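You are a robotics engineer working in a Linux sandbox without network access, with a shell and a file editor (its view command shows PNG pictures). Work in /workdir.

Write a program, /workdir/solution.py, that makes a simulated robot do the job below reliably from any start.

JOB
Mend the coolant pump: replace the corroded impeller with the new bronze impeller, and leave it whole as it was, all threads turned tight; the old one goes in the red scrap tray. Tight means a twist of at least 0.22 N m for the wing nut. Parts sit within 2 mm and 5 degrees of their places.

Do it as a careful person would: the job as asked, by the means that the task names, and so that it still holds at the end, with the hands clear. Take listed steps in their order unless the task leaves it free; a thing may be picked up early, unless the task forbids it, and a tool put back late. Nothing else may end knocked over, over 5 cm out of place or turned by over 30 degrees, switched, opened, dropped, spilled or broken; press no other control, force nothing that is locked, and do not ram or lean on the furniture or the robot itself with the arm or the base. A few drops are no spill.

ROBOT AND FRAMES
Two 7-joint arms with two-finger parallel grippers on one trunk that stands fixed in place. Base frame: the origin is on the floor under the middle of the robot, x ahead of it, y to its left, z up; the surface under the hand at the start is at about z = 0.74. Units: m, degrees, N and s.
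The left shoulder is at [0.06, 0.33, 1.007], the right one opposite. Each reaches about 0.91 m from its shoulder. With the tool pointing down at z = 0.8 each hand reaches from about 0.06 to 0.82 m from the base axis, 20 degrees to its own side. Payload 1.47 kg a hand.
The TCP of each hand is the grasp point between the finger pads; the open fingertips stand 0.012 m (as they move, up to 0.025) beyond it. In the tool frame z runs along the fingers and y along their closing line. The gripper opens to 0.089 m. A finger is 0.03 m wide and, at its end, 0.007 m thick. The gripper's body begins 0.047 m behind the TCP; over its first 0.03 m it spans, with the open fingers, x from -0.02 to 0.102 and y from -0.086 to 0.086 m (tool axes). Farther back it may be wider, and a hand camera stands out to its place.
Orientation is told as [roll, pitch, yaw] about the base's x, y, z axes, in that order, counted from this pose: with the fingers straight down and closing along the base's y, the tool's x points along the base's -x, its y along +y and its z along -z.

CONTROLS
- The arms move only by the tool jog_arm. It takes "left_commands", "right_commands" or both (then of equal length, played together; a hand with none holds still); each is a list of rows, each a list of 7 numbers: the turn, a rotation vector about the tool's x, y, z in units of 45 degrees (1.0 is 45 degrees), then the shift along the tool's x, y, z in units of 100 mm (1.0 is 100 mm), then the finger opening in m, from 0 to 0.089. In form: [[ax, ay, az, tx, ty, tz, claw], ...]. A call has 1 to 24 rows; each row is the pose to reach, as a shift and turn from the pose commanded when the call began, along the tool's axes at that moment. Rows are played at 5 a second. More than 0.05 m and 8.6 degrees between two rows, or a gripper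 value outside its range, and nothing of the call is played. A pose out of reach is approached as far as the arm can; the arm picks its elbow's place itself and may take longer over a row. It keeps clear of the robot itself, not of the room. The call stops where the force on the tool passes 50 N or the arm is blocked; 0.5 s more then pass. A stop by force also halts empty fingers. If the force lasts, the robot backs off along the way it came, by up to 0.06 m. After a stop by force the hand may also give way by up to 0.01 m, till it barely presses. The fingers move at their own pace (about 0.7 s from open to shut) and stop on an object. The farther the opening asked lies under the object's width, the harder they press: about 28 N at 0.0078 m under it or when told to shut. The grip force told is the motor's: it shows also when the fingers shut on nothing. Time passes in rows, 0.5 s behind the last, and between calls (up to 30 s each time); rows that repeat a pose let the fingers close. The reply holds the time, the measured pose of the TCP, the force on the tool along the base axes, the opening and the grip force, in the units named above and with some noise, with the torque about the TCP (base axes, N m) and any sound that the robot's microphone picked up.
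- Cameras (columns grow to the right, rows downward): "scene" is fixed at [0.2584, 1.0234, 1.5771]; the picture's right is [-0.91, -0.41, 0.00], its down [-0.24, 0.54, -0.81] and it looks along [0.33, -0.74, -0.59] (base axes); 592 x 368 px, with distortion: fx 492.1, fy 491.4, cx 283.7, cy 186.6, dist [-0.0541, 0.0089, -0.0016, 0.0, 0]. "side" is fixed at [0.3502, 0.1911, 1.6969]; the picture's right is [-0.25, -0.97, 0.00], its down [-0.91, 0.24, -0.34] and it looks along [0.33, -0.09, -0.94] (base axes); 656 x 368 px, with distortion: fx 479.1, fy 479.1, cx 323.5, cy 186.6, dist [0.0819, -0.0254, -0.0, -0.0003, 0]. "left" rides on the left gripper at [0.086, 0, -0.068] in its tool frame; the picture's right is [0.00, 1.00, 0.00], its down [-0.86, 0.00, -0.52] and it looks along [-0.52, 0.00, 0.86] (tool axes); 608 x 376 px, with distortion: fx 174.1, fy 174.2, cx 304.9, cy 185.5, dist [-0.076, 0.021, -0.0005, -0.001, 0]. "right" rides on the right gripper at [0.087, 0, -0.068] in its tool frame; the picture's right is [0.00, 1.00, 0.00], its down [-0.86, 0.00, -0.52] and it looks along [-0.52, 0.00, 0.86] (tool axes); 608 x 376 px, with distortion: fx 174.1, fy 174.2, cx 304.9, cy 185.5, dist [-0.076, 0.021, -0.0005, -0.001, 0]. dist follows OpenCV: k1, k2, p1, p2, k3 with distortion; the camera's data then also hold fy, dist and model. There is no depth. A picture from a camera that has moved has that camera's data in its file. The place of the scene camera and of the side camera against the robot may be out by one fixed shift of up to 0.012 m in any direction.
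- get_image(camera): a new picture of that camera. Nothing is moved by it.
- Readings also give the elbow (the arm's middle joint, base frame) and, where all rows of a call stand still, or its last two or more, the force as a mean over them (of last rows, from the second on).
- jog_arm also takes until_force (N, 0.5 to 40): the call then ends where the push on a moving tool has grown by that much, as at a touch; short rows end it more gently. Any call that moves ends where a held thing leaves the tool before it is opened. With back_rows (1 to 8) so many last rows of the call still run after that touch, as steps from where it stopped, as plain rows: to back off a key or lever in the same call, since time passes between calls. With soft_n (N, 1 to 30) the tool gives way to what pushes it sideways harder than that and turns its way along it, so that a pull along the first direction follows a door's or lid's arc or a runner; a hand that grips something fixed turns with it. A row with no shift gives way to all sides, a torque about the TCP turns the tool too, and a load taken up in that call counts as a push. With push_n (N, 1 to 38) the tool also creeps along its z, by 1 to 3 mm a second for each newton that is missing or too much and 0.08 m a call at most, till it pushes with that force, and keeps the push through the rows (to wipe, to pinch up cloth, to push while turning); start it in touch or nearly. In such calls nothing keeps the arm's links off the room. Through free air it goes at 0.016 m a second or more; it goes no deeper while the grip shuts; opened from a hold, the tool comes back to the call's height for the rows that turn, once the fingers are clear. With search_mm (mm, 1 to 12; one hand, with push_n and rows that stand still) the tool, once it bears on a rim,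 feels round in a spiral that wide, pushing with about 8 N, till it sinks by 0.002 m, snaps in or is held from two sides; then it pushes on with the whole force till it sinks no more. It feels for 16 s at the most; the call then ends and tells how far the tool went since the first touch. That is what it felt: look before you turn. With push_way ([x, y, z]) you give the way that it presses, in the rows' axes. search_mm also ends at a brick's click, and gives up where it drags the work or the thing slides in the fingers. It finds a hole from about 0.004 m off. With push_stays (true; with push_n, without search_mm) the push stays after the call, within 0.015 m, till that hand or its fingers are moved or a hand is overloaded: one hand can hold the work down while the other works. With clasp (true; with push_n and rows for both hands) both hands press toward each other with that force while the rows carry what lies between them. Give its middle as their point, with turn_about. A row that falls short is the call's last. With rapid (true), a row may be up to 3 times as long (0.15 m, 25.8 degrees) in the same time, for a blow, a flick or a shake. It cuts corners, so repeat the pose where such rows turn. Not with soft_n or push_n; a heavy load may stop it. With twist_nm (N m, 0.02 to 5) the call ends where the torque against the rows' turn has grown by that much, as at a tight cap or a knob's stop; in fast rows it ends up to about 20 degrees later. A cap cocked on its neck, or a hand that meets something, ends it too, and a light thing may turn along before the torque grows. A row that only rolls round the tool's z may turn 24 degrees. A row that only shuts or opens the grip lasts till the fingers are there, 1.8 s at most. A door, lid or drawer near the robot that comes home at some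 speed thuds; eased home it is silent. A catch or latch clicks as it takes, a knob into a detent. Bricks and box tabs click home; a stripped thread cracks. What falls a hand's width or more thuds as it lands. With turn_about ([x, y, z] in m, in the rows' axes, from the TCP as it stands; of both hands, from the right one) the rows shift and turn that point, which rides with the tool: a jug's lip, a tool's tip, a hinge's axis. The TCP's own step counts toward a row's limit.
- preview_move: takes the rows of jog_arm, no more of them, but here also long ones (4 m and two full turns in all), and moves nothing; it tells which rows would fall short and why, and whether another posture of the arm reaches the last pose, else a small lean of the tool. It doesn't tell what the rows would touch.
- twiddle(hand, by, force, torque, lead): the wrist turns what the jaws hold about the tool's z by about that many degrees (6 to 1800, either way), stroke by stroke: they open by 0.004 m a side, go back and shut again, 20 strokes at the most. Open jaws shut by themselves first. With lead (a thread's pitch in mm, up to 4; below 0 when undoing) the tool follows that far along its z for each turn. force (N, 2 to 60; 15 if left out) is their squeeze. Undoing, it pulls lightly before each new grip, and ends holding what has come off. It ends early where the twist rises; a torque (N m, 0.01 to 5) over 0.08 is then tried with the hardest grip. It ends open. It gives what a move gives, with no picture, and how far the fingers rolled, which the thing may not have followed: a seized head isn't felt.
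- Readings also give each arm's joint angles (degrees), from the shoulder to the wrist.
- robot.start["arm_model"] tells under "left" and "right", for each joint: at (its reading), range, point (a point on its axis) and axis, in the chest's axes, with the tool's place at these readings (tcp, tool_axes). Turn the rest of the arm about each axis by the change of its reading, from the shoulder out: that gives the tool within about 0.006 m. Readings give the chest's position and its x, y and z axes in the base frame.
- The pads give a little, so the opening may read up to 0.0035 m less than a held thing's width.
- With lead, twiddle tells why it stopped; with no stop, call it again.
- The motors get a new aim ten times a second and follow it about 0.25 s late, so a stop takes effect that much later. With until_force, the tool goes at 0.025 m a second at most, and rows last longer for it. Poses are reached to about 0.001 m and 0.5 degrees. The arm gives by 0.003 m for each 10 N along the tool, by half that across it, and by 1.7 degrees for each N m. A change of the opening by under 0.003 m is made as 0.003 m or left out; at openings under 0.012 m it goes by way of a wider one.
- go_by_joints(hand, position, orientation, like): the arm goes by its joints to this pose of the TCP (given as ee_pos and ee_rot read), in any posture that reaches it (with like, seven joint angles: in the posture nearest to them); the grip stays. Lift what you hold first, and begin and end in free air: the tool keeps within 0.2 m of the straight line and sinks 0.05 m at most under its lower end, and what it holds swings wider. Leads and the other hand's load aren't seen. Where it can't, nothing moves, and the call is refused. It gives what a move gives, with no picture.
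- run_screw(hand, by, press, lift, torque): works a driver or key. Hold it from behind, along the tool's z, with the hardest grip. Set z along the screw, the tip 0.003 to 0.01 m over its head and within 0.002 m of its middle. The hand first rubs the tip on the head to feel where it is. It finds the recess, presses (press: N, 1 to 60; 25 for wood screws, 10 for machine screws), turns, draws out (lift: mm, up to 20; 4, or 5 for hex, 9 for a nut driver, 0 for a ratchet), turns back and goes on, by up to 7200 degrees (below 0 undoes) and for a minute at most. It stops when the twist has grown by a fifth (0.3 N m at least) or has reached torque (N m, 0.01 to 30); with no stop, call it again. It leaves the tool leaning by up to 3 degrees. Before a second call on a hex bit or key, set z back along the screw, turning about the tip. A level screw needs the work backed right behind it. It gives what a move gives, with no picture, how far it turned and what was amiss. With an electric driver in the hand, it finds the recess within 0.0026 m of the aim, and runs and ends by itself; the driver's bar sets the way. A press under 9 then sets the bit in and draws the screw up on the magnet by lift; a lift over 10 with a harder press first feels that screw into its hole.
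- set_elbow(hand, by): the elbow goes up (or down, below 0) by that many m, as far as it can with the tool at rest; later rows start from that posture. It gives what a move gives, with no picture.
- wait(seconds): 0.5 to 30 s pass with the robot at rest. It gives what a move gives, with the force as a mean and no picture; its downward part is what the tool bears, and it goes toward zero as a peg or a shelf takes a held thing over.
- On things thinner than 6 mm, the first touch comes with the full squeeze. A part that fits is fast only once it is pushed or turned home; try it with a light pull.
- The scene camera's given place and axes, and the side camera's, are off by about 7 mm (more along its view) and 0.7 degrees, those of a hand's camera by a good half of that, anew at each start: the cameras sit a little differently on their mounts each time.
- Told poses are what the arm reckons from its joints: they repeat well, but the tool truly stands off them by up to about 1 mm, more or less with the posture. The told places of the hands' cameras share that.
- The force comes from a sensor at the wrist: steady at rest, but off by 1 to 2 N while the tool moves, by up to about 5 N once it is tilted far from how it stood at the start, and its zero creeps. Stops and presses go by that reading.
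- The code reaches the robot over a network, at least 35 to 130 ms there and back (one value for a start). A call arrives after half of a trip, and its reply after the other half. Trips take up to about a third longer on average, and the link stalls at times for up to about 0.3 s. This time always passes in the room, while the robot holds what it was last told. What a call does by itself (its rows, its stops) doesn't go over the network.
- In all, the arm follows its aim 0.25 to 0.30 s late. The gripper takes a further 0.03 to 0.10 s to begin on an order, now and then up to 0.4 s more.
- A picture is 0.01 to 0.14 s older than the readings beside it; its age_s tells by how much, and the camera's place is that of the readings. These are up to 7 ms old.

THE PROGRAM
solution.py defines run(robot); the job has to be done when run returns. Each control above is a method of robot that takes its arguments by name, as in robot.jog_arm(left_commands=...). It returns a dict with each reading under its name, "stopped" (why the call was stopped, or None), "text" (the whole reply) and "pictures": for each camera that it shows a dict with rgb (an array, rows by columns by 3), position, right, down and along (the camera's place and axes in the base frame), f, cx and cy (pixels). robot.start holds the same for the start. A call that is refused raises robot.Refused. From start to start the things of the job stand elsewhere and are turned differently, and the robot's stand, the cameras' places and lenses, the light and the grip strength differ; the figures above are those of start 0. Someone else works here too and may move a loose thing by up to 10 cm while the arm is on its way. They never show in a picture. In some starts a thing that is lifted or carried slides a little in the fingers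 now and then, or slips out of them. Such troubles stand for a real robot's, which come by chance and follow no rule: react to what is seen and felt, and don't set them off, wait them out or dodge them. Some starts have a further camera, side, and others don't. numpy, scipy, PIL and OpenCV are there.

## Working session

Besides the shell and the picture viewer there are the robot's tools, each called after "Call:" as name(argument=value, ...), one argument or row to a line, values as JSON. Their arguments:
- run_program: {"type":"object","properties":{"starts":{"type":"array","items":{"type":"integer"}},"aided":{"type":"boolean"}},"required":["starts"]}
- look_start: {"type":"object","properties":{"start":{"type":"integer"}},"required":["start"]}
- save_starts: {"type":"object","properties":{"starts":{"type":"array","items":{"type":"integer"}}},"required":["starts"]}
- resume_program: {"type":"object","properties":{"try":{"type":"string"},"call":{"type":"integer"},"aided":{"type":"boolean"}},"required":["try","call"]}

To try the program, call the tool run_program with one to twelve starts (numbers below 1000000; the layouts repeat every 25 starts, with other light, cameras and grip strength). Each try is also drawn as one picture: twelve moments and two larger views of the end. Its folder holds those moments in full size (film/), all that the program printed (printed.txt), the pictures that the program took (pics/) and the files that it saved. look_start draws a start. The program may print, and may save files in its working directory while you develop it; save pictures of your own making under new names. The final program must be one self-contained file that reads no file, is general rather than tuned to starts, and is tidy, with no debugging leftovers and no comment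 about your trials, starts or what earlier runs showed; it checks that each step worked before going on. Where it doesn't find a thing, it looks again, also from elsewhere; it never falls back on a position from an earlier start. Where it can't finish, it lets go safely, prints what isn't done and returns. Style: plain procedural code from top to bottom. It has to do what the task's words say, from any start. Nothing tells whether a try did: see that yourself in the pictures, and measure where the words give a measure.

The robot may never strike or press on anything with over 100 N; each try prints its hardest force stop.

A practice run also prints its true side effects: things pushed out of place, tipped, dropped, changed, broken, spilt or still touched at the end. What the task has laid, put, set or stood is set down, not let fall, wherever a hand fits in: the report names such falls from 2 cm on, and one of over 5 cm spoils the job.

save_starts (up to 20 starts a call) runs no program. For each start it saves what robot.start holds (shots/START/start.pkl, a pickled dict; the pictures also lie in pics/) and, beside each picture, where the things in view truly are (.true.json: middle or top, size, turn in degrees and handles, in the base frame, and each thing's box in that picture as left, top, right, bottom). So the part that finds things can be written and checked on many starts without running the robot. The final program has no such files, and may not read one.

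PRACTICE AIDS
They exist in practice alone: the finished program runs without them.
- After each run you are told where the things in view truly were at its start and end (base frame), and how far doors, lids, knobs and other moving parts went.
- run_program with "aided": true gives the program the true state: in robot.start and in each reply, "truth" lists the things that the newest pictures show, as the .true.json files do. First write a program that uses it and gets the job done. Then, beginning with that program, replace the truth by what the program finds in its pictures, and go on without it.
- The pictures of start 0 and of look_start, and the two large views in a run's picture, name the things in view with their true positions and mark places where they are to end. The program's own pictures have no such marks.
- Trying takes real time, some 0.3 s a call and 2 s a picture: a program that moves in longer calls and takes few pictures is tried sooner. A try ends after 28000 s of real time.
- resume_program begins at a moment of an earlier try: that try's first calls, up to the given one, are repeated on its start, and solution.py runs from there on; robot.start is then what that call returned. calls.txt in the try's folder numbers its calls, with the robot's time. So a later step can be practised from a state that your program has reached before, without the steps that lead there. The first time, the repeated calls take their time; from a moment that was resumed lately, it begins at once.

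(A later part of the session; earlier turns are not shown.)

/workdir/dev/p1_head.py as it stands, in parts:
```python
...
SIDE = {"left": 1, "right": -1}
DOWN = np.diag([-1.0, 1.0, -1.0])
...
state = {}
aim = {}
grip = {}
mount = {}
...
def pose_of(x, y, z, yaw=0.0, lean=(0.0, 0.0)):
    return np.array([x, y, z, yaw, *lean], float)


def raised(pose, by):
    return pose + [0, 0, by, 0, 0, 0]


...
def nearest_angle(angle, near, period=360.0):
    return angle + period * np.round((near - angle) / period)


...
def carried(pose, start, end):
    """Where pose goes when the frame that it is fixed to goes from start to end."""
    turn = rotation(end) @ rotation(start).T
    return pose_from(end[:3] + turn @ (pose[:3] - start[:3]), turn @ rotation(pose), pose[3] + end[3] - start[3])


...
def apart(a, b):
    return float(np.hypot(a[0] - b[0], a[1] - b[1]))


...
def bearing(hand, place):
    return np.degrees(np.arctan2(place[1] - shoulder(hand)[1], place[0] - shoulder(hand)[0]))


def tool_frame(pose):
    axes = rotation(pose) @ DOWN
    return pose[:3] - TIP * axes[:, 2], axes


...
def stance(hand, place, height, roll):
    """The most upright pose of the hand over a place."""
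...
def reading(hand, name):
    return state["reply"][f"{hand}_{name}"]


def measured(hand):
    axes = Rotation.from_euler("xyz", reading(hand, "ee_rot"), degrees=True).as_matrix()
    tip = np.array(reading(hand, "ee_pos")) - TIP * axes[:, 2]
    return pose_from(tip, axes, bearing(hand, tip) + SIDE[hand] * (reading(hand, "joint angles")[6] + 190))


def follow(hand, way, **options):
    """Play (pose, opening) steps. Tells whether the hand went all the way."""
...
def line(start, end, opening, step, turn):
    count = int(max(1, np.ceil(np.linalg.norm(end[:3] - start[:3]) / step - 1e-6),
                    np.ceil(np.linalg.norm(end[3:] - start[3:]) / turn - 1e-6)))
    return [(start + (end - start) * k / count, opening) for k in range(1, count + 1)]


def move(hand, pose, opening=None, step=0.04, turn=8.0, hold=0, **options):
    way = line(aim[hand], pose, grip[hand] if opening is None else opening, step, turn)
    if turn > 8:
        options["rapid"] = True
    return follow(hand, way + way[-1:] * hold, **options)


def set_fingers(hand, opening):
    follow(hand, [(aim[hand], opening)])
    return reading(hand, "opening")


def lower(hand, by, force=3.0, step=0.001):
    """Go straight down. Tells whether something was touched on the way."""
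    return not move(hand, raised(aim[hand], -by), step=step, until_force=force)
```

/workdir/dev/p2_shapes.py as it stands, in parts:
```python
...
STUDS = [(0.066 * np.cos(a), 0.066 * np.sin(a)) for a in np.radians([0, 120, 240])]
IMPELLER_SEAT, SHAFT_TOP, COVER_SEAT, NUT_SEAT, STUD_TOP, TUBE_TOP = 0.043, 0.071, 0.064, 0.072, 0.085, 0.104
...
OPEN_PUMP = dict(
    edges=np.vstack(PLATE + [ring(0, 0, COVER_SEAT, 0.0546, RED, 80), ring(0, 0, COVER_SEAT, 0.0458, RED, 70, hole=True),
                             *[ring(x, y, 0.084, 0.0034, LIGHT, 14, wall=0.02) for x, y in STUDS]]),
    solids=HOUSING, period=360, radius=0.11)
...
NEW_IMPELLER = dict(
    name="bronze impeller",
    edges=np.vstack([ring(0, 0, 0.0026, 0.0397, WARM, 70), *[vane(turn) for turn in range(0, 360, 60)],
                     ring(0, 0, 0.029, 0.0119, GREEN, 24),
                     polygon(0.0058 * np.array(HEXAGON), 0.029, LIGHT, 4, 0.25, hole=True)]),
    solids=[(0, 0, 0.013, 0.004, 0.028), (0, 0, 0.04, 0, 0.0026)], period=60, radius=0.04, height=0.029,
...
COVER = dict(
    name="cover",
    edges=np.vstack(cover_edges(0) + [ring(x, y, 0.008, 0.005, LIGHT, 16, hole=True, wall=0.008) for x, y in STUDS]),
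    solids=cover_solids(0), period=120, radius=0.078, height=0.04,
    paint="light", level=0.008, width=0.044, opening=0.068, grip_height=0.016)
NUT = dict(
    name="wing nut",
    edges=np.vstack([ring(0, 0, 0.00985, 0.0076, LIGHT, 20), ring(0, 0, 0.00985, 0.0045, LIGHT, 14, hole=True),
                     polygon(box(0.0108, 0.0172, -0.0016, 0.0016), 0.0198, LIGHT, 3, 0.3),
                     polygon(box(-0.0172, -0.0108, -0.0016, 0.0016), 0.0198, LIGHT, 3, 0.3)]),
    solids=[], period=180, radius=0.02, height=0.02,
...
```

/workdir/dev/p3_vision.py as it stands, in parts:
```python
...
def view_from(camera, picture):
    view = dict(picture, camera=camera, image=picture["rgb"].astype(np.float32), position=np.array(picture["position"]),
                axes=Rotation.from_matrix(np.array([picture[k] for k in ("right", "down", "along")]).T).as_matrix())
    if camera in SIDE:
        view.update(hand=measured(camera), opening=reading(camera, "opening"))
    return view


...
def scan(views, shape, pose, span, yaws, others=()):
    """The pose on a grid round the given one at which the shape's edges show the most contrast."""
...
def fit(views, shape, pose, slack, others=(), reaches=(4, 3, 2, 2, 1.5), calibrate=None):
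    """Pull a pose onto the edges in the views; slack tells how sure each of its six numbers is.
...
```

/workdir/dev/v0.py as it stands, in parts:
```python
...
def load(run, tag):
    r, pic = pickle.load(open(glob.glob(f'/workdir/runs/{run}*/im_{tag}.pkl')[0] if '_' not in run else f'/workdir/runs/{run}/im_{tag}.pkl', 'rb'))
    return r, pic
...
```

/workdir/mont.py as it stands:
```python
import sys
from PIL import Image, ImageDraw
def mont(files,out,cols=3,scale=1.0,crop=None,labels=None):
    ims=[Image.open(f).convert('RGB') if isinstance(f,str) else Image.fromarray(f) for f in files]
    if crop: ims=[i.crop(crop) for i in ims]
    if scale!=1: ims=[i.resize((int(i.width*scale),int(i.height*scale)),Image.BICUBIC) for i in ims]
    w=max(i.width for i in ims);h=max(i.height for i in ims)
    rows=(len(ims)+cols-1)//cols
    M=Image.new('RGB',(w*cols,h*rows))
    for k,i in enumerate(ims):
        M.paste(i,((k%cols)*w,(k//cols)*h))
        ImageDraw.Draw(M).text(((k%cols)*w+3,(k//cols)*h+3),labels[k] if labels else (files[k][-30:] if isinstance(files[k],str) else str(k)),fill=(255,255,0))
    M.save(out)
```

View /workdir/v/a.png

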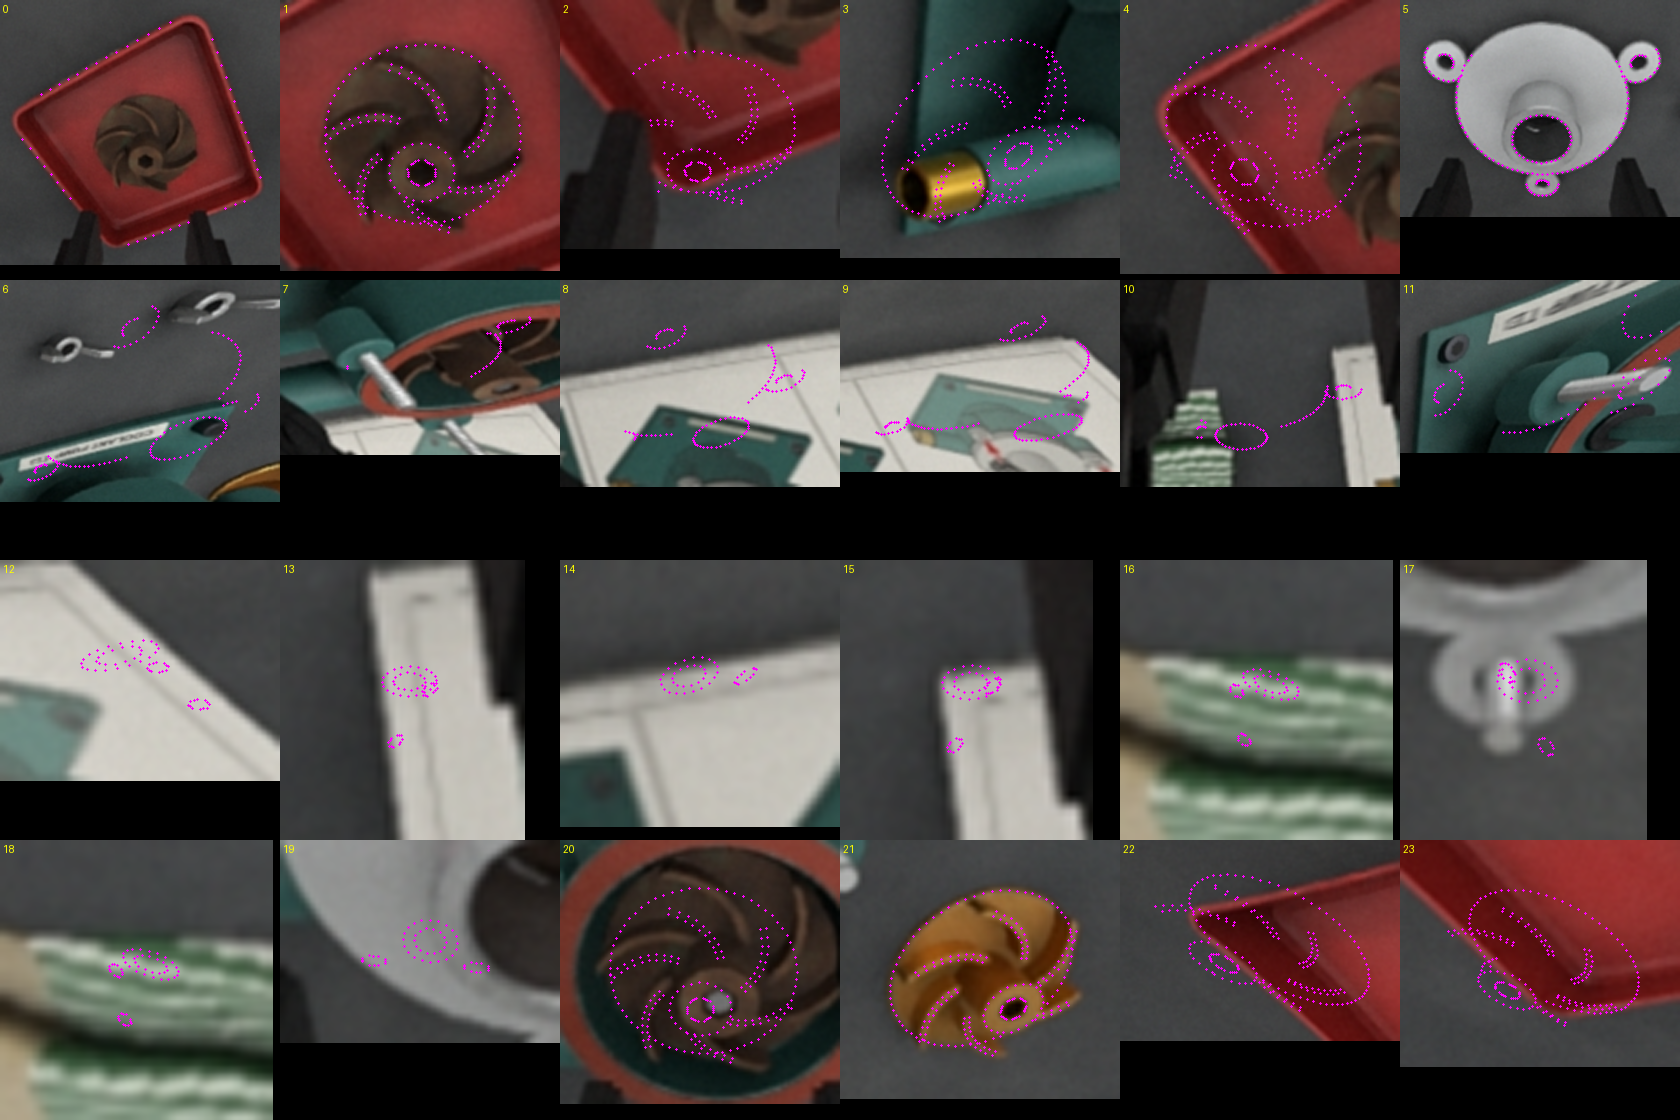

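```bash
cd /workdir/dev; cat > dbg.py <<'E'

import pickle
np.set_printoptions(precision=4, suppress=True, linewidth=200)
def mm(p): return '[%.1f %.1f %.1f|%.1f %.1f %.1f]' % (*(np.array(p[:3]) * 1000), *p[3:6])
def show(hand, tag=''):
    r = state['reply']; q = measured(hand)
    print(tag, 't', r['t'], mm(q), 'e', np.round((q - aim[hand])[:3] * 1000, 1), 'F', r[hand+'_force'], 'T', r[hand+'_ft_torque'], 'o', r[hand+'_opening'], r[hand+'_gripper_force'])
    ex = [l[:state.get('cut', 110)] for l in r['text'].split('\n') if not l.startswith(('t:', 'left_', 'right_', 'chest', 'left joints allow', 'right joints allow'))]
    if ex: print('     ', ex)
_n = [0]
def look(camera):
    r = state['robot'].get_image(camera=camera)
    state['truth'] = r.get('truth') or []
    v = view_from(camera, r['pictures'][camera])
    pickle.dump(({k: x for k, x in v.items() if k != 'image'}, dict(mount), state['truth']), open('im_%03d.pkl' % _n[0], 'wb'))
    v['n'] = _n[0]; _n[0] += 1
    return v
def tr(name, near=None):
    T = [t for t in state['reply'].get('truth', []) if t['name'] == name] or [t for t in state.get('truth', []) if t['name'] == name]
    if near is not None: T = sorted(T, key=lambda t: apart(t['centre'], near))[:1]
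    return [(t['centre'], t['yaw'], t['tilt']) for t in T]
def init(robot):
    state.update(robot=robot, reply=robot.start, table=0.74)
    for h in SIDE:
        aim[h] = measured(h); grip[h] = 0.0 if reading(h, 'gripper_force') > 5 else min(0.089, reading(h, 'opening') + 0.0003)
E
cat >> off.py <<'E'
def im(run,n):
    v,m,T=pickle.load(open(glob.glob(f'/workdir/runs/{run}*/im_{n:03d}.pkl')[0],'rb'))
    v['image']=v['rgb'].astype(np.float32); mount.update(m); v['truth']=T
    return v
E
cat > e9.py <<'E'
def run(robot):
    init(robot); state['table'] = 0.7405; Z = 0.7405
    h = 'left'; pump = pose_of(0.66, -0.02, Z)
    move('right', raised(aim['right'], 0.06)); move('right', stance('right', (0.3, -0.4), 1.0, 40), turn=20)
    move(h, stance(h, pump, 0.92, 25), 0.045, turn=20)
    V = []
    for roll in (295, 205, 115, 25):
        move(h, stance(h, pump, 0.85, roll), turn=23, hold=2); V.append(look(h))
    mount[h] = np.zeros(6)
    pump, q = fit(V, OPEN_PUMP, pump, [0.005, 0.005, 0.0003, 1, 0.15, 0.15], reaches=(8, 8, 5, 3, 2, 2, 1.5), calibrate=h)
    print('pump', mm(pump), q, mount[h])
    sh = NEW_IMPELLER; b = pose_of(0.706, 0.14, Z)
    move(h, stance(h, b, 0.86, 25)); move(h, stance(h, b, 0.80, 25), hold=2); v = look(h)
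    b = scan([v], sh, b, 0.012, np.arange(0, 60, 6)); b, q = fit([v], sh, b, [0.005, 0.005, 0.001, 5, 0.3, 0.3]); print('imp', mm(b), q, tr('bronze impeller'))
    move(h, stance(h, b, 0.775, 25)); move(h, stance(h, b, Z + 0.0165, 25), step=0.005, until_force=5); show(h, 'down')
    set_fingers(h, 0.0); show(h, 'grip'); g0 = measured(h)
    move(h, raised(aim[h], 0.03), hold=2); v = look(h)
    p, q = fit([v], sh, carried(b, g0, v['hand']), [0.002, 0.002, 0.002, 3, 3, 3]); print('held', mm(p), mm(carried(b, g0, v['hand'])), q); g0 = v['hand']; b = p
    move(h, raised(aim[h], 0.07))
    seat = raised(pump, IMPELLER_SEAT); seat[3] = nearest_angle(seat[3], b[3] + bearing(h, pump) - bearing(h, b) + 35, 60)
    move(h, carried(g0, b, raised(seat, 0.057)))
    move(h, carried(g0, b, raised(seat, 0.033)), hold=2)
    for k in range(3):
        v = look(h)
        p, q = fit([v], sh, carried(b, g0, v['hand']), [0.002, 0.002, 0.002, 3, 3, 3])
        pp, qq = fit([v], OPEN_PUMP, pump, [0.001, 0.001, 0.0003, 0.2, 0.1, 0.1], [(sh, p)], reaches=(2, 1.5, 1.5))
        print('hover', mm(p), round(q, 2), mm(pp), round(qq, 2), 'inhand', mm(carried(p, v['hand'], np.zeros(6)))); show(h)
        move(h, aim[h] + carried(v['hand'], p, raised(seat, 0.033)) - v['hand'], hold=2)
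    top = aim[h].copy()
    for d in ([0, 0, 0], [0.001, 0, 0], [0, 0.002, 0], [0, 0, 5], [0, 0, -10], [-0.003, 0, 0], [0, 0, 25]):
        move(h, top + [d[0], d[1], 0, d[2], 0, 0])
        t = lower(h, 0.038, 6, 0.002); show(h, str(d)); print('   sunk', round((top[2] - measured(h)[2]) * 1000, 1), tr('bronze impeller'))
        if top[2] - measured(h)[2] < 0.025:
            r = state['reply'] = robot.jog_arm(left_commands=[[0, 0, 0, 0, 0, 0, 0.0]] * 4, push_n=8, search_mm=4); aim[h] = measured(h)
            state['cut'] = 300; show(h, 'search'); state['cut'] = 110
        move(h, raised(aim[h], top[2] - aim[h][2]), step=0.005)
    move(h, top, hold=2); v = look(h)
    p, q = fit([v], sh, carried(b, g0, v['hand']), [0.002, 0.002, 0.002, 3, 3, 3]); print('inhand', mm(carried(p, v['hand'], np.zeros(6))))
    move(h, aim[h] + carried(v['hand'], p, raised(seat, 0.033)) - v['hand'], hold=2)
    lower(h, 0.038, 6, 0.002); show(h, 'in')
    set_fingers(h, 0.045); move(h, raised(aim[h], 0.03), hold=2); v = look(h)
    p, q = fit([v], sh, seat, [0.002, 0.002, 0.002, 3, 3, 3]); print('seated', mm(p), q, mm(seat), tr('bronze impeller'))
    move(h, stance(h, pump, 0.9, 40)); move(h, stance(h, (0.3, 0.4), 1.0, 40))
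E
mk(){ cat p1_head.py p2_shapes.py p3_vision.py dbg.py $1 > ../solution.py; }; mk e9.py; python3 -m py_compile ../solution.py
```

```text
(no output)
```

Call:
resume_program(
  try="runs/011_start5",
  call=129,
  aided=true,
)

```text
start 5: the program ran to its end; ended at 488 s after 63 calls; force stops 0; side effects: none; picture: runs/013_start5/film.png
truly, at the start (base frame, m): bronze impeller middle [0.706, 0.14, 0.754], turned -150.0 degrees; pump cover middle [0.672, -0.02, 0.824], turned -90.0 degrees; wing nut middle [0.726, -0.02, 0.822], turned -90.0 degrees; wing nut middle [0.627, 0.037, 0.822], turned -90.0 degrees; wing nut middle [0.627, -0.077, 0.822], turned -90.0 degrees; corroded impeller middle [0.66, -0.02, 0.797], turned -90.0 degrees; scrap top [0.681, -0.258, 0.744], turned -78.0 degrees
truly, at the end (base frame, m): bronze impeller middle [0.66, -0.02, 0.797], turned -151.0 degrees; pump cover middle [0.482, -0.224, 0.76], turned -110.0 degrees; wing nut middle [0.503, -0.118, 0.75], turned -91.0 degrees; wing nut middle [0.5, -0.05, 0.75], turned -104.0 degrees; wing nut middle [0.5, 0.02, 0.75], turned -97.0 degrees; corroded impeller middle [0.682, -0.258, 0.758], turned -105.0 degrees; scrap top [0.681, -0.258, 0.744], turned -78.0 degrees
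['the left tool went since the first touch: [-0.0009, -0.0007, -0.0096]', 'stopped in row 4 (left hand): it sank and bears again, or is held from two sides; the commanded pose is now the measured one']
[0, 0, 5] t 426.0 [660.1 -19.9 799.7|12.0 0.0 0.0] e [-1.  -0.5  6.2] F [-3.5, -1.3, 1.8] T [0.07, 0.18, 0.0] o 0.0232 28.3
   sunk 31.8 [([0.66, -0.02, 0.798], -152.0, 1)]
[0, 0, -10] t 431.7 [660.5 -20.2 823.6|-2.8 0.0 0.0] e [0. 0. 0.] F [0.6, -1.4, -2.3] T [0.05, 0.08, -0.01] o 0.0232 28.2
      ['stopped in row 10 (left hand): the force on the tool changed by as much as was asked; the commanded pose now l']
   sunk 7.9 [([0.66, -0.02, 0.821], -167.0, 1)]
search t 448.9 [661.7 -19.7 821.5|-0.5 -0.5 1.0] e [0. 0. 0.] F [-11.1, -1.5, 7.4] T [0.04, 0.55, 0.01] o 0.0232 28.5
      ['the left tool went since the first touch: [0.0016, 0.0004, -0.002]']
[-0.003, 0, 0] t 452.4 [664.3 -15.7 825.8|7.3 0.2 -1.0] e [0. 0. 0.] F [0.6, -0.5, -1.2] T [0.05, 0.08, -0.01] o 0.0232 27.4
      ['stopped in row 4 (left hand): the force on the tool changed by as much as was asked; the commanded pose now li']
   sunk 5.7 [([0.664, -0.015, 0.825], -157.0, 2)]
search t 459.0 [660.3 -20.0 815.8|8.0 0.1 -1.0] e [0. 0. 0.] F [2.0, -1.5, -1.2] T [0.09, 0.06, 0.02] o 0.0232 28.0
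      ['the left tool went since the first touch: [-0.004, -0.0042, -0.01]', 'stopped in row 4 (left hand): it sank and bears again, or is held from two sides; the commanded pose is now the measured one']
[0, 0, 25] t 464.1 [660.4 -19.4 821.8|32.3 -0.1 0.1] e [0. 0. 0.] F [0.5, -0.6, -2.1] T [0.06, 0.11, -0.02] o 0.0232 28.3
      ['stopped in row 8 (left hand): the force on the tool changed by as much as was asked; the commanded pose now li']
   sunk 9.7 [([0.66, -0.019, 0.821], -132.0, 1)]
search t 471.7 [658.8 -19.7 821.8|31.5 -0.7 -1.6] e [0. 0. 0.] F [1.2, -0.2, -0.8] T [0.07, 0.11, -0.02] o 0.0232 28.2
      ['the left tool went since the first touch: [-0.0024, -0.0001, -0.0002]', 'stopped in row 4 (left hand): it sank and bears again, or is held from two sides; the commanded pose is now the measured one']
inhand [0.1 -0.0 -13.1|-12.9 -0.0 -2.4]
in t 480.3 [660.1 -19.9 798.2|13.2 -0.5 2.1] e [0. 0. 0.] F [0.8, -0.7, -2.0] T [0.08, 0.08, -0.03] o 0.0232 27.8
      ['stopped in row 19 (left hand): the force on the tool changed by as much as was asked; the commanded pose now l']
seated [660.2 -19.4 783.4|-0.9 0.2 -0.1] 0.8075117370892019 [659.7 -19.4 783.5|0.4 0.0 0.0] [([0.66, -0.02, 0.797], -151.0, 0)]
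```

```bash
cd /workdir; head -42 runs/013_start5/printed.txt | cut -c1-330; tail -2 runs/013_start5/calls.txt
```

```text
pump [659.7 -19.4 740.5|0.4 0.0 0.0] 0.9734748010610079 [ 0.0028 -0.0005 -0.0053  0.004  -0.0033 -0.0018]
imp [705.3 140.0 740.8|0.6 -0.0 0.1] 0.8789237668161435 [([0.706, 0.14, 0.754], -150.0, 0)]
down t 384.4 [705.6 140.1 756.7|8.5 0.1 0.0] e [ 0.3  0.1 -0.3] F [0.5, -0.6, 0.6] T [0.08, 0.07, -0.02] o 0.0452 0.1
grip t 385.6 [705.6 139.8 756.9|8.4 0.2 0.0] e [ 0.3 -0.2 -0.1] F [1.1, -1.3, 0.2] T [0.14, 0.09, -0.02] o 0.0235 28.2
held [704.8 140.1 771.5|0.8 -0.2 -0.1] [704.9 140.2 771.4|0.7 -0.1 0.1] 0.8333333333333334
hover [658.7 -18.4 816.7|1.1 0.6 0.1] 0.79 [659.3 -19.8 740.5|0.5 0.0 -0.0] 0.91 inhand [-1.4 0.5 -15.2|-6.9 0.2 -0.1]
 t 391.1 [660.2 -18.8 831.9|8.0 0.4 0.2] e [ 0.1  0.7 -0.6] F [0.4, -0.5, -2.1] T [0.06, 0.07, -0.01] o 0.0235 27.9
hover [660.0 -20.3 817.2|0.4 -0.3 -0.2] 0.74 [659.5 -19.7 740.5|0.4 0.1 -0.1] 0.93 inhand [-0.9 0.2 -15.4|-7.1 0.0 -0.3]
 t 392.4 [661.0 -20.3 832.6|7.5 -0.3 0.2] e [-0.1  0.   0.3] F [0.7, -0.4, -2.2] T [0.05, 0.11, -0.02] o 0.0235 28.2
hover [659.4 -19.5 816.5|0.5 0.2 0.2] 0.77 [659.8 -19.8 740.7|0.5 0.0 -0.0] 0.92 inhand [-1.0 0.1 -15.1|-7.0 0.2 -0.3]
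 t 393.7 [660.5 -19.5 831.6|7.5 0.0 0.5] e [-0.3  0.1  0.1] F [0.7, -0.2, -2.3] T [0.02, 0.09, -0.02] o 0.0235 27.9
[0, 0, 0] t 400.1 [660.0 -19.7 799.9|7.5 -0.3 0.2] e [0. 0. 0.] F [-0.2, -1.3, -2.0] T [0.02, 0.12, -0.01] o 0.0235 28.3
      ['stopped in row 19 (left hand): the force on the tool changed by as much as was asked; the commanded pose now l']
   sunk 31.6 [([0.66, -0.02, 0.798], -151.0, 1)]
[0.001, 0, 0] t 404.8 [663.1 -19.2 827.0|7.0 0.5 0.4] e [0. 0. 0.] F [0.6, -0.6, -2.3] T [0.08, 0.08, -0.02] o 0.0235 27.6
      ['stopped in row 6 (left hand): the force on the tool changed by as much as was asked; the commanded pose now li']
   sunk 4.5 [([0.663, -0.019, 0.825], -153.0, 3)]
search t 407.6 [661.8 -19.7 820.8|7.7 0.2 -0.1] e [0. 0. 0.] F [0.9, -1.9, -0.7] T [0.08, 0.06, 0.04] o 0.0232 27.8
      ['the left tool went since the first touch: [-0.0026, -0.0008, -0.0065]', 'stopped in row 4 (left hand): it sank and bears again, or is held from two sides; the commanded pose is now the measured one']
[0, 0.002, 0] t 412.2 [661.3 -19.6 821.5|7.2 -0.7 0.0] e [0. 0. 0.] F [2.3, -3.5, -1.4] T [-0.04, 0.05, 0.04] o 0.0232 28.0
      ['stopped in row 9 (left hand): the force on the tool changed by as much as was asked; the commanded pose now li']
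   sunk 10.0 [([0.661, -0.019, 0.819], -156.0, 4)]
search t 419.3 [660.0 -19.9 811.9|7.3 0.4 0.3] e [0. 0. 0.] F [4.2, -3.9, -5.2] T [-0.01, -0.03, 0.01] o 0.0232 27.8
      ['the left tool went since the first touch: [-0.0009, -0.0007, -0.0096]', 'stopped in row 4 (left hand): it sank and bears again, or is held from two sides; the commanded pose is now the measured one']
[0, 0, 5] t 426.0 [660.1 -19.9 799.7|12.0 0.0 0.0] e [-1.  -0.5  6.2] F [-3.5, -1.3, 1.8] T [0.07, 0.18, 0.0] o 0.0232 28.3
   sunk 31.8 [([0.66, -0.02, 0.798], -152.0, 1)]
[0, 0, -10] t 431.7 [660.5 -20.2 823.6|-2.8 0.0 0.0] e [0. 0. 0.] F [0.6, -1.4, -2.3] T [0.05, 0.08, -0.01] o 0.0232 28.2
      ['stopped in row 10 (left hand): the force on the tool changed by as much as was asked; the commanded pose now l']
   sunk 7.9 [([0.66, -0.02, 0.821], -167.0, 1)]
search t 448.9 [661.7 -19.7 821.5|-0.5 -0.5 1.0] e [0. 0. 0.] F [-11.1, -1.5, 7.4] T [0.04, 0.55, 0.01] o 0.0232 28.5
      ['the left tool went since the first touch: [0.0016, 0.0004, -0.002]']
[-0.003, 0, 0] t 452.4 [664.3 -15.7 825.8|7.3 0.2 -1.0] e [0. 0. 0.] F [0.6, -0.5, -1.2] T [0.05, 0.08, -0.01] o 0.0232 27.4
      ['stopped in row 4 (left hand): the force on the tool changed by as much as was asked; the commanded pose now li']
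   sunk 5.7 [([0.664, -0.015, 0.825], -157.0, 2)]
search t 459.0 [660.3 -20.0 815.8|8.0 0.1 -1.0] e [0. 0. 0.] F [2.0, -1.5, -1.2] T [0.09, 0.06, 0.02] o 0.0232 28.0
      ['the left tool went since the first touch: [-0.004, -0.0042, -0.01]', 'stopped in row 4 (left hand): it sank and bears again, or is held from two sides; the commanded pose is now the measured one']
[0, 0, 25] t 464.1 [660.4 -19.4 821.8|32.3 -0.1 0.1] e [0. 0. 0.] F [0.5, -0.6, -2.1] T [0.06, 0.11, -0.02] o 0.0232 28.3
      ['stopped in row 8 (left hand): the force on the tool changed by as much as was asked; the commanded pose now li']
   sunk 9.7 [([0.66, -0.019, 0.821], -132.0, 1)]
search t 471.7 [658.8 -19.7 821.8|31.5 -0.7 -1.6] e [0. 0. 0.] F [1.2, -0.2, -0.8] T [0.07, 0.11, -0.02] o 0.0232 28.2
      ['the left tool went since the first touch: [-0.0024, -0.0001, -0.0002]', 'stopped in row 4 (left hand): it sank and bears again, or is held from two sides; the commanded pose is now the measured one']
inhand [0.1 -0.0 -13.1|-12.9 -0.0 -2.4]
191 483.8 s jog_arm
192 488.2 s jog_arm
```

```bash
cd /workdir/dev; cat > e10.py <<'E'
def stats(h, tag, n=8):
    base = aim[h].copy(); E = []
    for k in range(n):
        move(h, base + [0.002 * np.cos(k * 2.4), 0.002 * np.sin(k * 2.4), 0.002 * (k % 3), 0, 0, 0], hold=1); E.append((measured(h) - aim[h]) * [1000, 1000, 1000, 1, 1, 1])
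    print(tag, 'mean', np.mean(E, 0).round(2), 'sd', np.std(E, 0).round(2)); move(h, base)
def anchor(h):
    tcp, axes = tool_frame(aim[h]); t0 = state['reply']['t']; j0 = np.array(reading(h, 'joint angles'))
    state['reply'] = state['robot'].go_by_joints(hand=h, position=[float(x) for x in tcp], orientation=[float(x) for x in Rotation.from_matrix(axes @ DOWN).as_euler('xyz', degrees=True)], like=[float(x) for x in j0])
    print('anchor', round(state['reply']['t'] - t0, 1), np.array(reading(h, 'joint angles')) - j0); show(h)
def run(robot):
    init(robot); state['table'] = 0.7405; Z = 0.7405
    h = 'right'; pump = pose_of(0.66, -0.02, Z)
    move(h, stance(h, pump, 0.92, 25), 0.068, turn=20)
    V = []
    for roll in (295, 205, 115, 25):
        move(h, stance(h, pump, 0.85, roll), turn=23, hold=2); V.append(look(h))
    mount[h] = np.zeros(6)
    pump, q = fit(V, OPEN_PUMP, pump, [0.005, 0.005, 0.0003, 1, 0.15, 0.15], reaches=(8, 8, 5, 3, 2, 2, 1.5), calibrate=h)
    print('pump', mm(pump), q, mount[h])
    stats(h, 'start'); anchor(h); stats(h, 'anchored')
    sh = COVER; b = pose_of(0.47, -0.22, Z, -20)
    move(h, stance(h, b, 0.86, 35)); move(h, stance(h, b, 0.81, 35), hold=2); v = look(h)
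    b, q = fit([v], sh, b, [0.005, 0.005, 0.001, 5, 0.3, 0.3]); print('cover', mm(b), q)
    move(h, stance(h, b, 0.785, 35)); move(h, stance(h, b, Z + 0.016, 35), step=0.005, until_force=5); show(h, 'down')
    set_fingers(h, 0.0); show(h, 'grip'); g0 = measured(h)
    move(h, raised(aim[h], 0.03), hold=2); v = look(h)
    p, q = fit([v], sh, carried(b, g0, v['hand']), [0.002, 0.002, 0.002, 3, 3, 3]); print('held', mm(p), mm(carried(b, g0, v['hand'])), q); g0 = v['hand']; b = p
    move(h, raised(aim[h], 0.08))
    seat = raised(pump, COVER_SEAT)
    move(h, carried(g0, b, raised(seat, 0.045)))
    move(h, carried(g0, b, raised(seat, 0.027)), hold=2)
    v = look(h)
    p, q = fit([v], sh, carried(b, g0, v['hand']), [0.002, 0.002, 0.002, 3, 3, 3])
    pp, qq = fit([v], OPEN_PUMP, pump, [0.001, 0.001, 0.0003, 0.2, 0.1, 0.1], [(sh, p)], reaches=(2, 1.5, 1.5))
    print('hover', mm(p), round(q, 2), mm(pp), round(qq, 2), 'inhand', mm(carried(p, v['hand'], np.zeros(6)))); show(h)
    move(h, carried(v['hand'], p, raised(seat, 0.027)), hold=1); top = aim[h].copy()
    lower(h, 0.034, 6, 0.002); show(h, 'in'); print('sunk', top[2] - measured(h)[2], tr('pump cover'))
    set_fingers(h, 0.068); move(h, raised(aim[h], 0.04), hold=2); v = look(h)
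    p, q = fit([v], sh, seat, [0.002, 0.002, 0.002, 3, 3, 3]); print('seated', mm(p), q, mm(seat), tr('pump cover'))
    stats(h, 'after stop')
    sh = NUT
    for k, (x, y, yaw) in enumerate([(0.5, 0.02, -97)]):
        b = pose_of(x, y, Z, yaw); stud = carried(pose_of(*STUDS[1], 0), np.zeros(6), pump)
        gy = nearest_angle(yaw, bearing(h, b) - 110, 180)
        move(h, pose_of(x, y, 0.88, gy), 0.046, turn=20); move(h, pose_of(x, y, 0.785, gy), hold=2); v = look(h)
        b = scan([v], sh, b, 0.005, [-10, 0, 10]); b, q = fit([v], sh, b, [0.005, 0.005, 0.0005, 10, 0.3, 0.3], reaches=(2, 2, 1.5)); print('nut', mm(b), q)
        gy = nearest_angle(b[3], gy, 180)
        move(h, pose_of(*b[:2], 0.765, gy)); move(h, pose_of(*b[:2], Z + 0.0035, gy), step=0.005, until_force=5); show(h, 'down')
        set_fingers(h, 0.0); show(h, 'grip'); g0 = measured(h); look(h)
        move(h, raised(aim[h], 0.03), hold=2); v = look(h)
        p, q = fit([v], sh, carried(b, g0, v['hand']), [0.002, 0.002, 0.002, 5, 3, 3], reaches=(2, 2, 1.5)); print('held', mm(p), mm(carried(b, g0, v['hand'])), q); 
        move(h, raised(aim[h], 0.08))
        target = pose_of(*stud[:2], Z + STUD_TOP + 0.004, b[3])
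        move(h, carried(g0, b, raised(target, 0.025))); move(h, carried(g0, b, target), hold=2); v = look(h)
        p, q = fit([v], sh, carried(b, g0, v['hand']), [0.002, 0.002, 0.002, 5, 3, 3], reaches=(2, 2, 1.5)); print('hover', mm(p), mm(carried(b, g0, v['hand'])), q); 
        top = aim[h].copy()
        lower(h, 0.016, 4, 0.001); show(h, 'on'); print('sunk', top[2] - measured(h)[2], tr('wing nut', stud)); look(h)
        set_fingers(h, 0.046); show(h, 'open'); print(tr('wing nut', stud)); look(h)
E
mk(){ cat p1_head.py p2_shapes.py p3_vision.py dbg.py $1 > ../solution.py; }; mk e10.py; python3 -m py_compile ../solution.py
```

```text
(no output)
```

Call:
resume_program(
  try="runs/013_start5",
  call=192,
  aided=true,
)

```text
start 5: the program ran to its end; ended at 569 s after 71 calls; force stops 0; side effects: none; picture: runs/014_start5/film.png
truly, at the start (base frame, m): bronze impeller middle [0.706, 0.14, 0.754], turned -150.0 degrees; pump cover middle [0.672, -0.02, 0.824], turned -90.0 degrees; wing nut middle [0.726, -0.02, 0.822], turned -90.0 degrees; wing nut middle [0.627, 0.037, 0.822], turned -90.0 degrees; wing nut middle [0.627, -0.077, 0.822], turned -90.0 degrees; corroded impeller middle [0.66, -0.02, 0.797], turned -90.0 degrees; scrap top [0.681, -0.258, 0.744], turned -78.0 degrees
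truly, at the end (base frame, m): bronze impeller middle [0.66, -0.02, 0.797], turned -151.0 degrees; pump cover middle [0.672, -0.02, 0.824], turned -90.0 degrees; wing nut middle [0.503, -0.118, 0.75], turned -91.0 degrees; wing nut middle [0.5, -0.05, 0.75], turned -104.0 degrees; wing nut middle [0.627, 0.037, 0.829], turned -96.0 degrees; corroded impeller middle [0.682, -0.258, 0.758], turned -105.0 degrees; scrap top [0.681, -0.258, 0.744], turned -78.0 degrees; red scrap tray middle [0.681, -0.258, 0.755], turned -78.0 degrees; leaflet middle [0.989, -0.078, 0.873], turned -92.0 degrees
 740.5|-0.0 -0.1 0.0] 0.966903073286052 [ 0.0018  0.0002 -0.0047  0.0049  0.0039  0.0002]
start mean [-0.1   0.53 -0.25 -0.02 -0.15 -0.11] sd [0.32 0.32 0.24 0.   0.05 0.  ]
anchor 0.8 [ 0.  -0.1  0.   0.1  0.   0.   0. ]
 t 512.4 [659.7 -20.3 849.7|2.3 -0.1 -0.1] e [-0.3 -0.3 -0.3] F [0.4, -0.2, 0.7] T [0.05, 0.07, 0.0] o 0.068 0.1
anchored mean [-0.07 -0.13  0.03 -0.02 -0.13 -0.11] sd [0.2  0.1  0.21 0.   0.05 0.  ]
cover [470.1 -220.1 740.5|-20.3 0.0 -0.0] 0.9281437125748503
down t 527.8 [470.1 -220.5 756.6|-20.0 0.0 0.0] e [ 0.  -0.4  0.1] F [0.1, -0.4, 1.0] T [0.07, 0.01, 0.0] o 0.068 0.1
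grip t 529.6 [470.0 -220.5 756.7|-20.0 -0.0 -0.1] e [-0.  -0.4  0.2] F [0.0, -0.7, 1.0] T [0.11, -0.04, -0.02] o 0.044 27.8
held [469.7 -221.0 769.8|-20.3 0.0 0.1] [469.6 -220.4 770.3|-20.3 0.1 0.1] 0.8558558558558559
hover [658.2 -20.5 831.6|-0.1 -0.2 0.2] 0.9 [659.2 -20.2 740.3|-0.0 -0.1 0.0] 0.88 inhand [0.0 -0.0 -16.5|-0.3 -0.1 0.2]
 t 535.2 [658.2 -20.4 848.1|0.2 -0.1 -0.0] e [-0.9 -0.3 -0.1] F [0.2, -0.3, -1.9] T [0.07, 0.03, 0.0] o 0.044 27.7
in t 540.4 [659.8 -20.5 820.4|0.2 0.0 -0.1] e [0. 0. 0.] F [0.1, -0.4, -0.6] T [0.09, 0.0, 0.01] o 0.044 27.6
      ['stopped in row 17 (right hand): the force on the tool changed by as much as was asked; the commanded pose now ']
sunk 0.027584163950027385 [([0.672, -0.02, 0.824], -90.0, 0)]
seated [659.4 -20.5 803.9|-0.2 0.1 -0.0] 0.8209876543209876 [659.3 -20.3 804.5|-0.0 -0.1 0.0] [([0.672, -0.02, 0.824], -90.0, 0)]
after stop mean [-0.75  0.2  -0.03  0.    0.    0.  ] sd [0.22 0.2  0.16 0.   0.   0.  ]
nut [499.1 19.4 740.3|-97.1 0.1 -0.0] 0.9482758620689655
down t 557.7 [498.2 19.5 743.2|-96.8 -0.2 0.0] e [-0.9  0.1 -0.8] F [0.4, -0.3, 1.0] T [0.06, 0.06, -0.01] o 0.0455 0.0
grip t 559.3 [498.3 19.8 743.5|-96.8 -0.1 -0.1] e [-0.8  0.3 -0.5] F [0.4, -0.2, 1.2] T [0.07, 0.06, 0.0] o 0.016 27.5
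held [498.2 18.1 769.8|-97.4 -0.2 -0.7] [499.5 18.8 770.4|-97.1 0.1 0.1] 0.7924528301886793
hover [624.5 36.7 828.8|-96.4 0.3 -0.5] [625.3 37.4 829.3|-97.1 0.1 0.1] 0.49056603773584906
on t 567.3 [626.0 36.8 826.0|-96.9 -0.1 -0.4] e [0. 0. 0.] F [1.2, -1.5, 0.2] T [0.02, -0.16, -0.01] o 0.016 27.8
      ['stopped in row 11 (right hand): the force on the tool changed by as much as was asked; the commanded pose now ']
sunk 0.00669177813922972 [([0.626, 0.038, 0.832], -97.0, 0)]
open t 568.6 [625.1 37.4 826.7|-96.9 -0.1 -0.4] e [-0.9  0.6  0.7] F [0.3, -0.4, 0.7] T [0.09, 0.05, -0.01] o 0.046 0.0
[([0.627, 0.037, 0.829], -96.0, 0)]
```

```bash
cd /workdir; head -22 runs/014_start5/printed.txt | cut -c1-250; tail -2 runs/014_start5/calls.txt
```

```text
pump [659.3 -20.3 740.5|-0.0 -0.1 0.0] 0.966903073286052 [ 0.0018  0.0002 -0.0047  0.0049  0.0039  0.0002]
start mean [-0.1   0.53 -0.25 -0.02 -0.15 -0.11] sd [0.32 0.32 0.24 0.   0.05 0.  ]
anchor 0.8 [ 0.  -0.1  0.   0.1  0.   0.   0. ]
 t 512.4 [659.7 -20.3 849.7|2.3 -0.1 -0.1] e [-0.3 -0.3 -0.3] F [0.4, -0.2, 0.7] T [0.05, 0.07, 0.0] o 0.068 0.1
anchored mean [-0.07 -0.13  0.03 -0.02 -0.13 -0.11] sd [0.2  0.1  0.21 0.   0.05 0.  ]
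cover [470.1 -220.1 740.5|-20.3 0.0 -0.0] 0.9281437125748503
down t 527.8 [470.1 -220.5 756.6|-20.0 0.0 0.0] e [ 0.  -0.4  0.1] F [0.1, -0.4, 1.0] T [0.07, 0.01, 0.0] o 0.068 0.1
grip t 529.6 [470.0 -220.5 756.7|-20.0 -0.0 -0.1] e [-0.  -0.4  0.2] F [0.0, -0.7, 1.0] T [0.11, -0.04, -0.02] o 0.044 27.8
held [469.7 -221.0 769.8|-20.3 0.0 0.1] [469.6 -220.4 770.3|-20.3 0.1 0.1] 0.8558558558558559
hover [658.2 -20.5 831.6|-0.1 -0.2 0.2] 0.9 [659.2 -20.2 740.3|-0.0 -0.1 0.0] 0.88 inhand [0.0 -0.0 -16.5|-0.3 -0.1 0.2]
 t 535.2 [658.2 -20.4 848.1|0.2 -0.1 -0.0] e [-0.9 -0.3 -0.1] F [0.2, -0.3, -1.9] T [0.07, 0.03, 0.0] o 0.044 27.7
in t 540.4 [659.8 -20.5 820.4|0.2 0.0 -0.1] e [0. 0. 0.] F [0.1, -0.4, -0.6] T [0.09, 0.0, 0.01] o 0.044 27.6
      ['stopped in row 17 (right hand): the force on the tool changed by as much as was asked; the commanded pose now ']
sunk 0.027584163950027385 [([0.672, -0.02, 0.824], -90.0, 0)]
seated [659.4 -20.5 803.9|-0.2 0.1 -0.0] 0.8209876543209876 [659.3 -20.3 804.5|-0.0 -0.1 0.0] [([0.672, -0.02, 0.824], -90.0, 0)]
after stop mean [-0.75  0.2  -0.03  0.    0.    0.  ] sd [0.22 0.2  0.16 0.   0.   0.  ]
nut [499.1 19.4 740.3|-97.1 0.1 -0.0] 0.9482758620689655
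down t 557.7 [498.2 19.5 743.2|-96.8 -0.2 0.0] e [-0.9  0.1 -0.8] F [0.4, -0.3, 1.0] T [0.06, 0.06, -0.01] o 0.0455 0.0
grip t 559.3 [498.3 19.8 743.5|-96.8 -0.1 -0.1] e [-0.8  0.3 -0.5] F [0.4, -0.2, 1.2] T [0.07, 0.06, 0.0] o 0.016 27.5
held [498.2 18.1 769.8|-97.4 -0.2 -0.7] [499.5 18.8 770.4|-97.1 0.1 0.1] 0.7924528301886793
hover [624.5 36.7 828.8|-96.4 0.3 -0.5] [625.3 37.4 829.3|-97.1 0.1 0.1] 0.49056603773584906
on t 567.3 [626.0 36.8 826.0|-96.9 -0.1 -0.4] e [0. 0. 0.] F [1.2, -1.5, 0.2] T [0.02, -0.16, -0.01] o 0.016 27.8
262 568.6 s jog_arm
263 568.7 s get_image
```

```bash
cd /workdir/dev; ls ../runs/014_start5 | tr '\n' ' '; cat > t.py <<'E'
from off import *
ims=[]
for n in range(8,14):
    v=im('014',n); ims.append(cv2.resize(v['rgb'][130:260,240:370],None,fx=4,fy=4,interpolation=cv2.INTER_CUBIC))
mont(ims,'../v/a.png',3)
E
python3 t.py
```

```text
calls.txt film film.png im_000.pkl im_001.pkl im_002.pkl im_003.pkl im_004.pkl im_005.pkl im_006.pkl im_007.pkl im_008.pkl im_009.pkl im_010.pkl im_011.pkl im_012.pkl im_013.pkl pics printed.txt solution.py 
```

View /workdir/v/a.png

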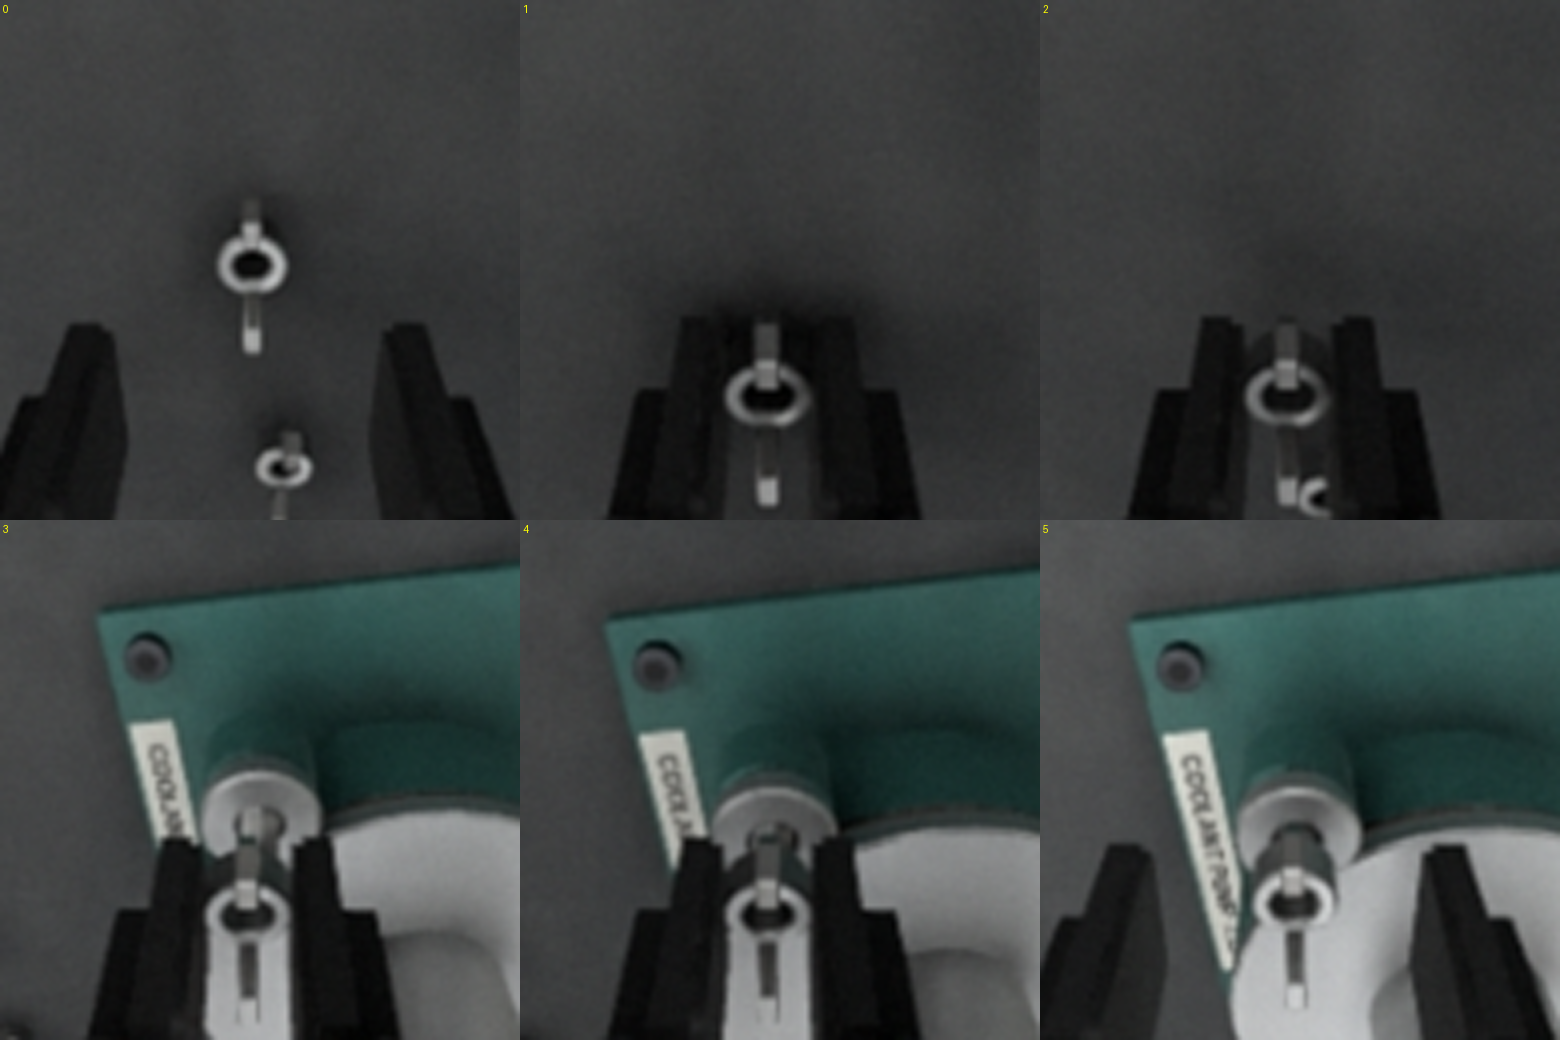

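```bash
cd /workdir/dev; cat >> dbg.py <<'E'
def anchor(h):
    tcp, axes = tool_frame(aim[h])
    state['reply'] = state['robot'].go_by_joints(hand=h, position=[float(x) for x in tcp], orientation=[float(x) for x in Rotation.from_matrix(axes @ DOWN).as_euler('xyz', degrees=True)], like=[float(x) for x in reading(h, 'joint angles')])
E
cat > e11.py <<'E'
def run(robot):
    init(robot); state['table'] = 0.7405; Z = 0.7405
    h = 'right'; pump = pose_of(0.6593, -0.0203, Z); stud = carried(pose_of(*STUDS[1], 0), np.zeros(6), pump)
    P = lambda yaw, z=0.8158: pose_of(*stud[:2], z, yaw)
    move(h, P(-97, 0.85)); anchor(h); move(h, P(-97), step=0.01)
    y0 = -100
    for k in range(16):
        follow(h, line(aim[h], P(y0), 0.046, 0.04, 25) + [(P(y0), 0.021)], rapid=True); t0 = reading(h, 'ft_torque')[2]; o = reading(h, 'opening')
        ok = move(h, P(y0 - 205), turn=23, twist_nm=0.08)
        print(k, state['reply']['t'], ok, o, round(measured(h)[3], 1), t0, reading(h, 'ft_torque'), reading(h, 'force'), reading(h, 'opening'), tr('wing nut', stud))
        if not ok: show(h); break
        set_fingers(h, 0.046)
    for k in range(45):
        if aim[h][3] < -312:
            set_fingers(h, 0.046); move(h, P(aim[h][3] + 190), turn=20); set_fingers(h, 0.021)
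        move(h, P(aim[h][3] - 3), hold=1)
        r = state['reply']
        print(round(measured(h)[3], 1), reading(h, 'ft_torque')[2], reading(h, 'opening'), reading(h, 'gripper_force'), tr('wing nut', stud)[0][1], [l for l in r['text'].split('\n') if not l.startswith(('t:', 'left', 'right', 'chest'))] or '')
        if abs(reading(h, 'ft_torque')[2]) > 2: break
E
mk(){ cat p1_head.py p2_shapes.py p3_vision.py dbg.py $1 > ../solution.py; }; mk e11.py; python3 -m py_compile ../solution.py
```

```text
(no output)
```

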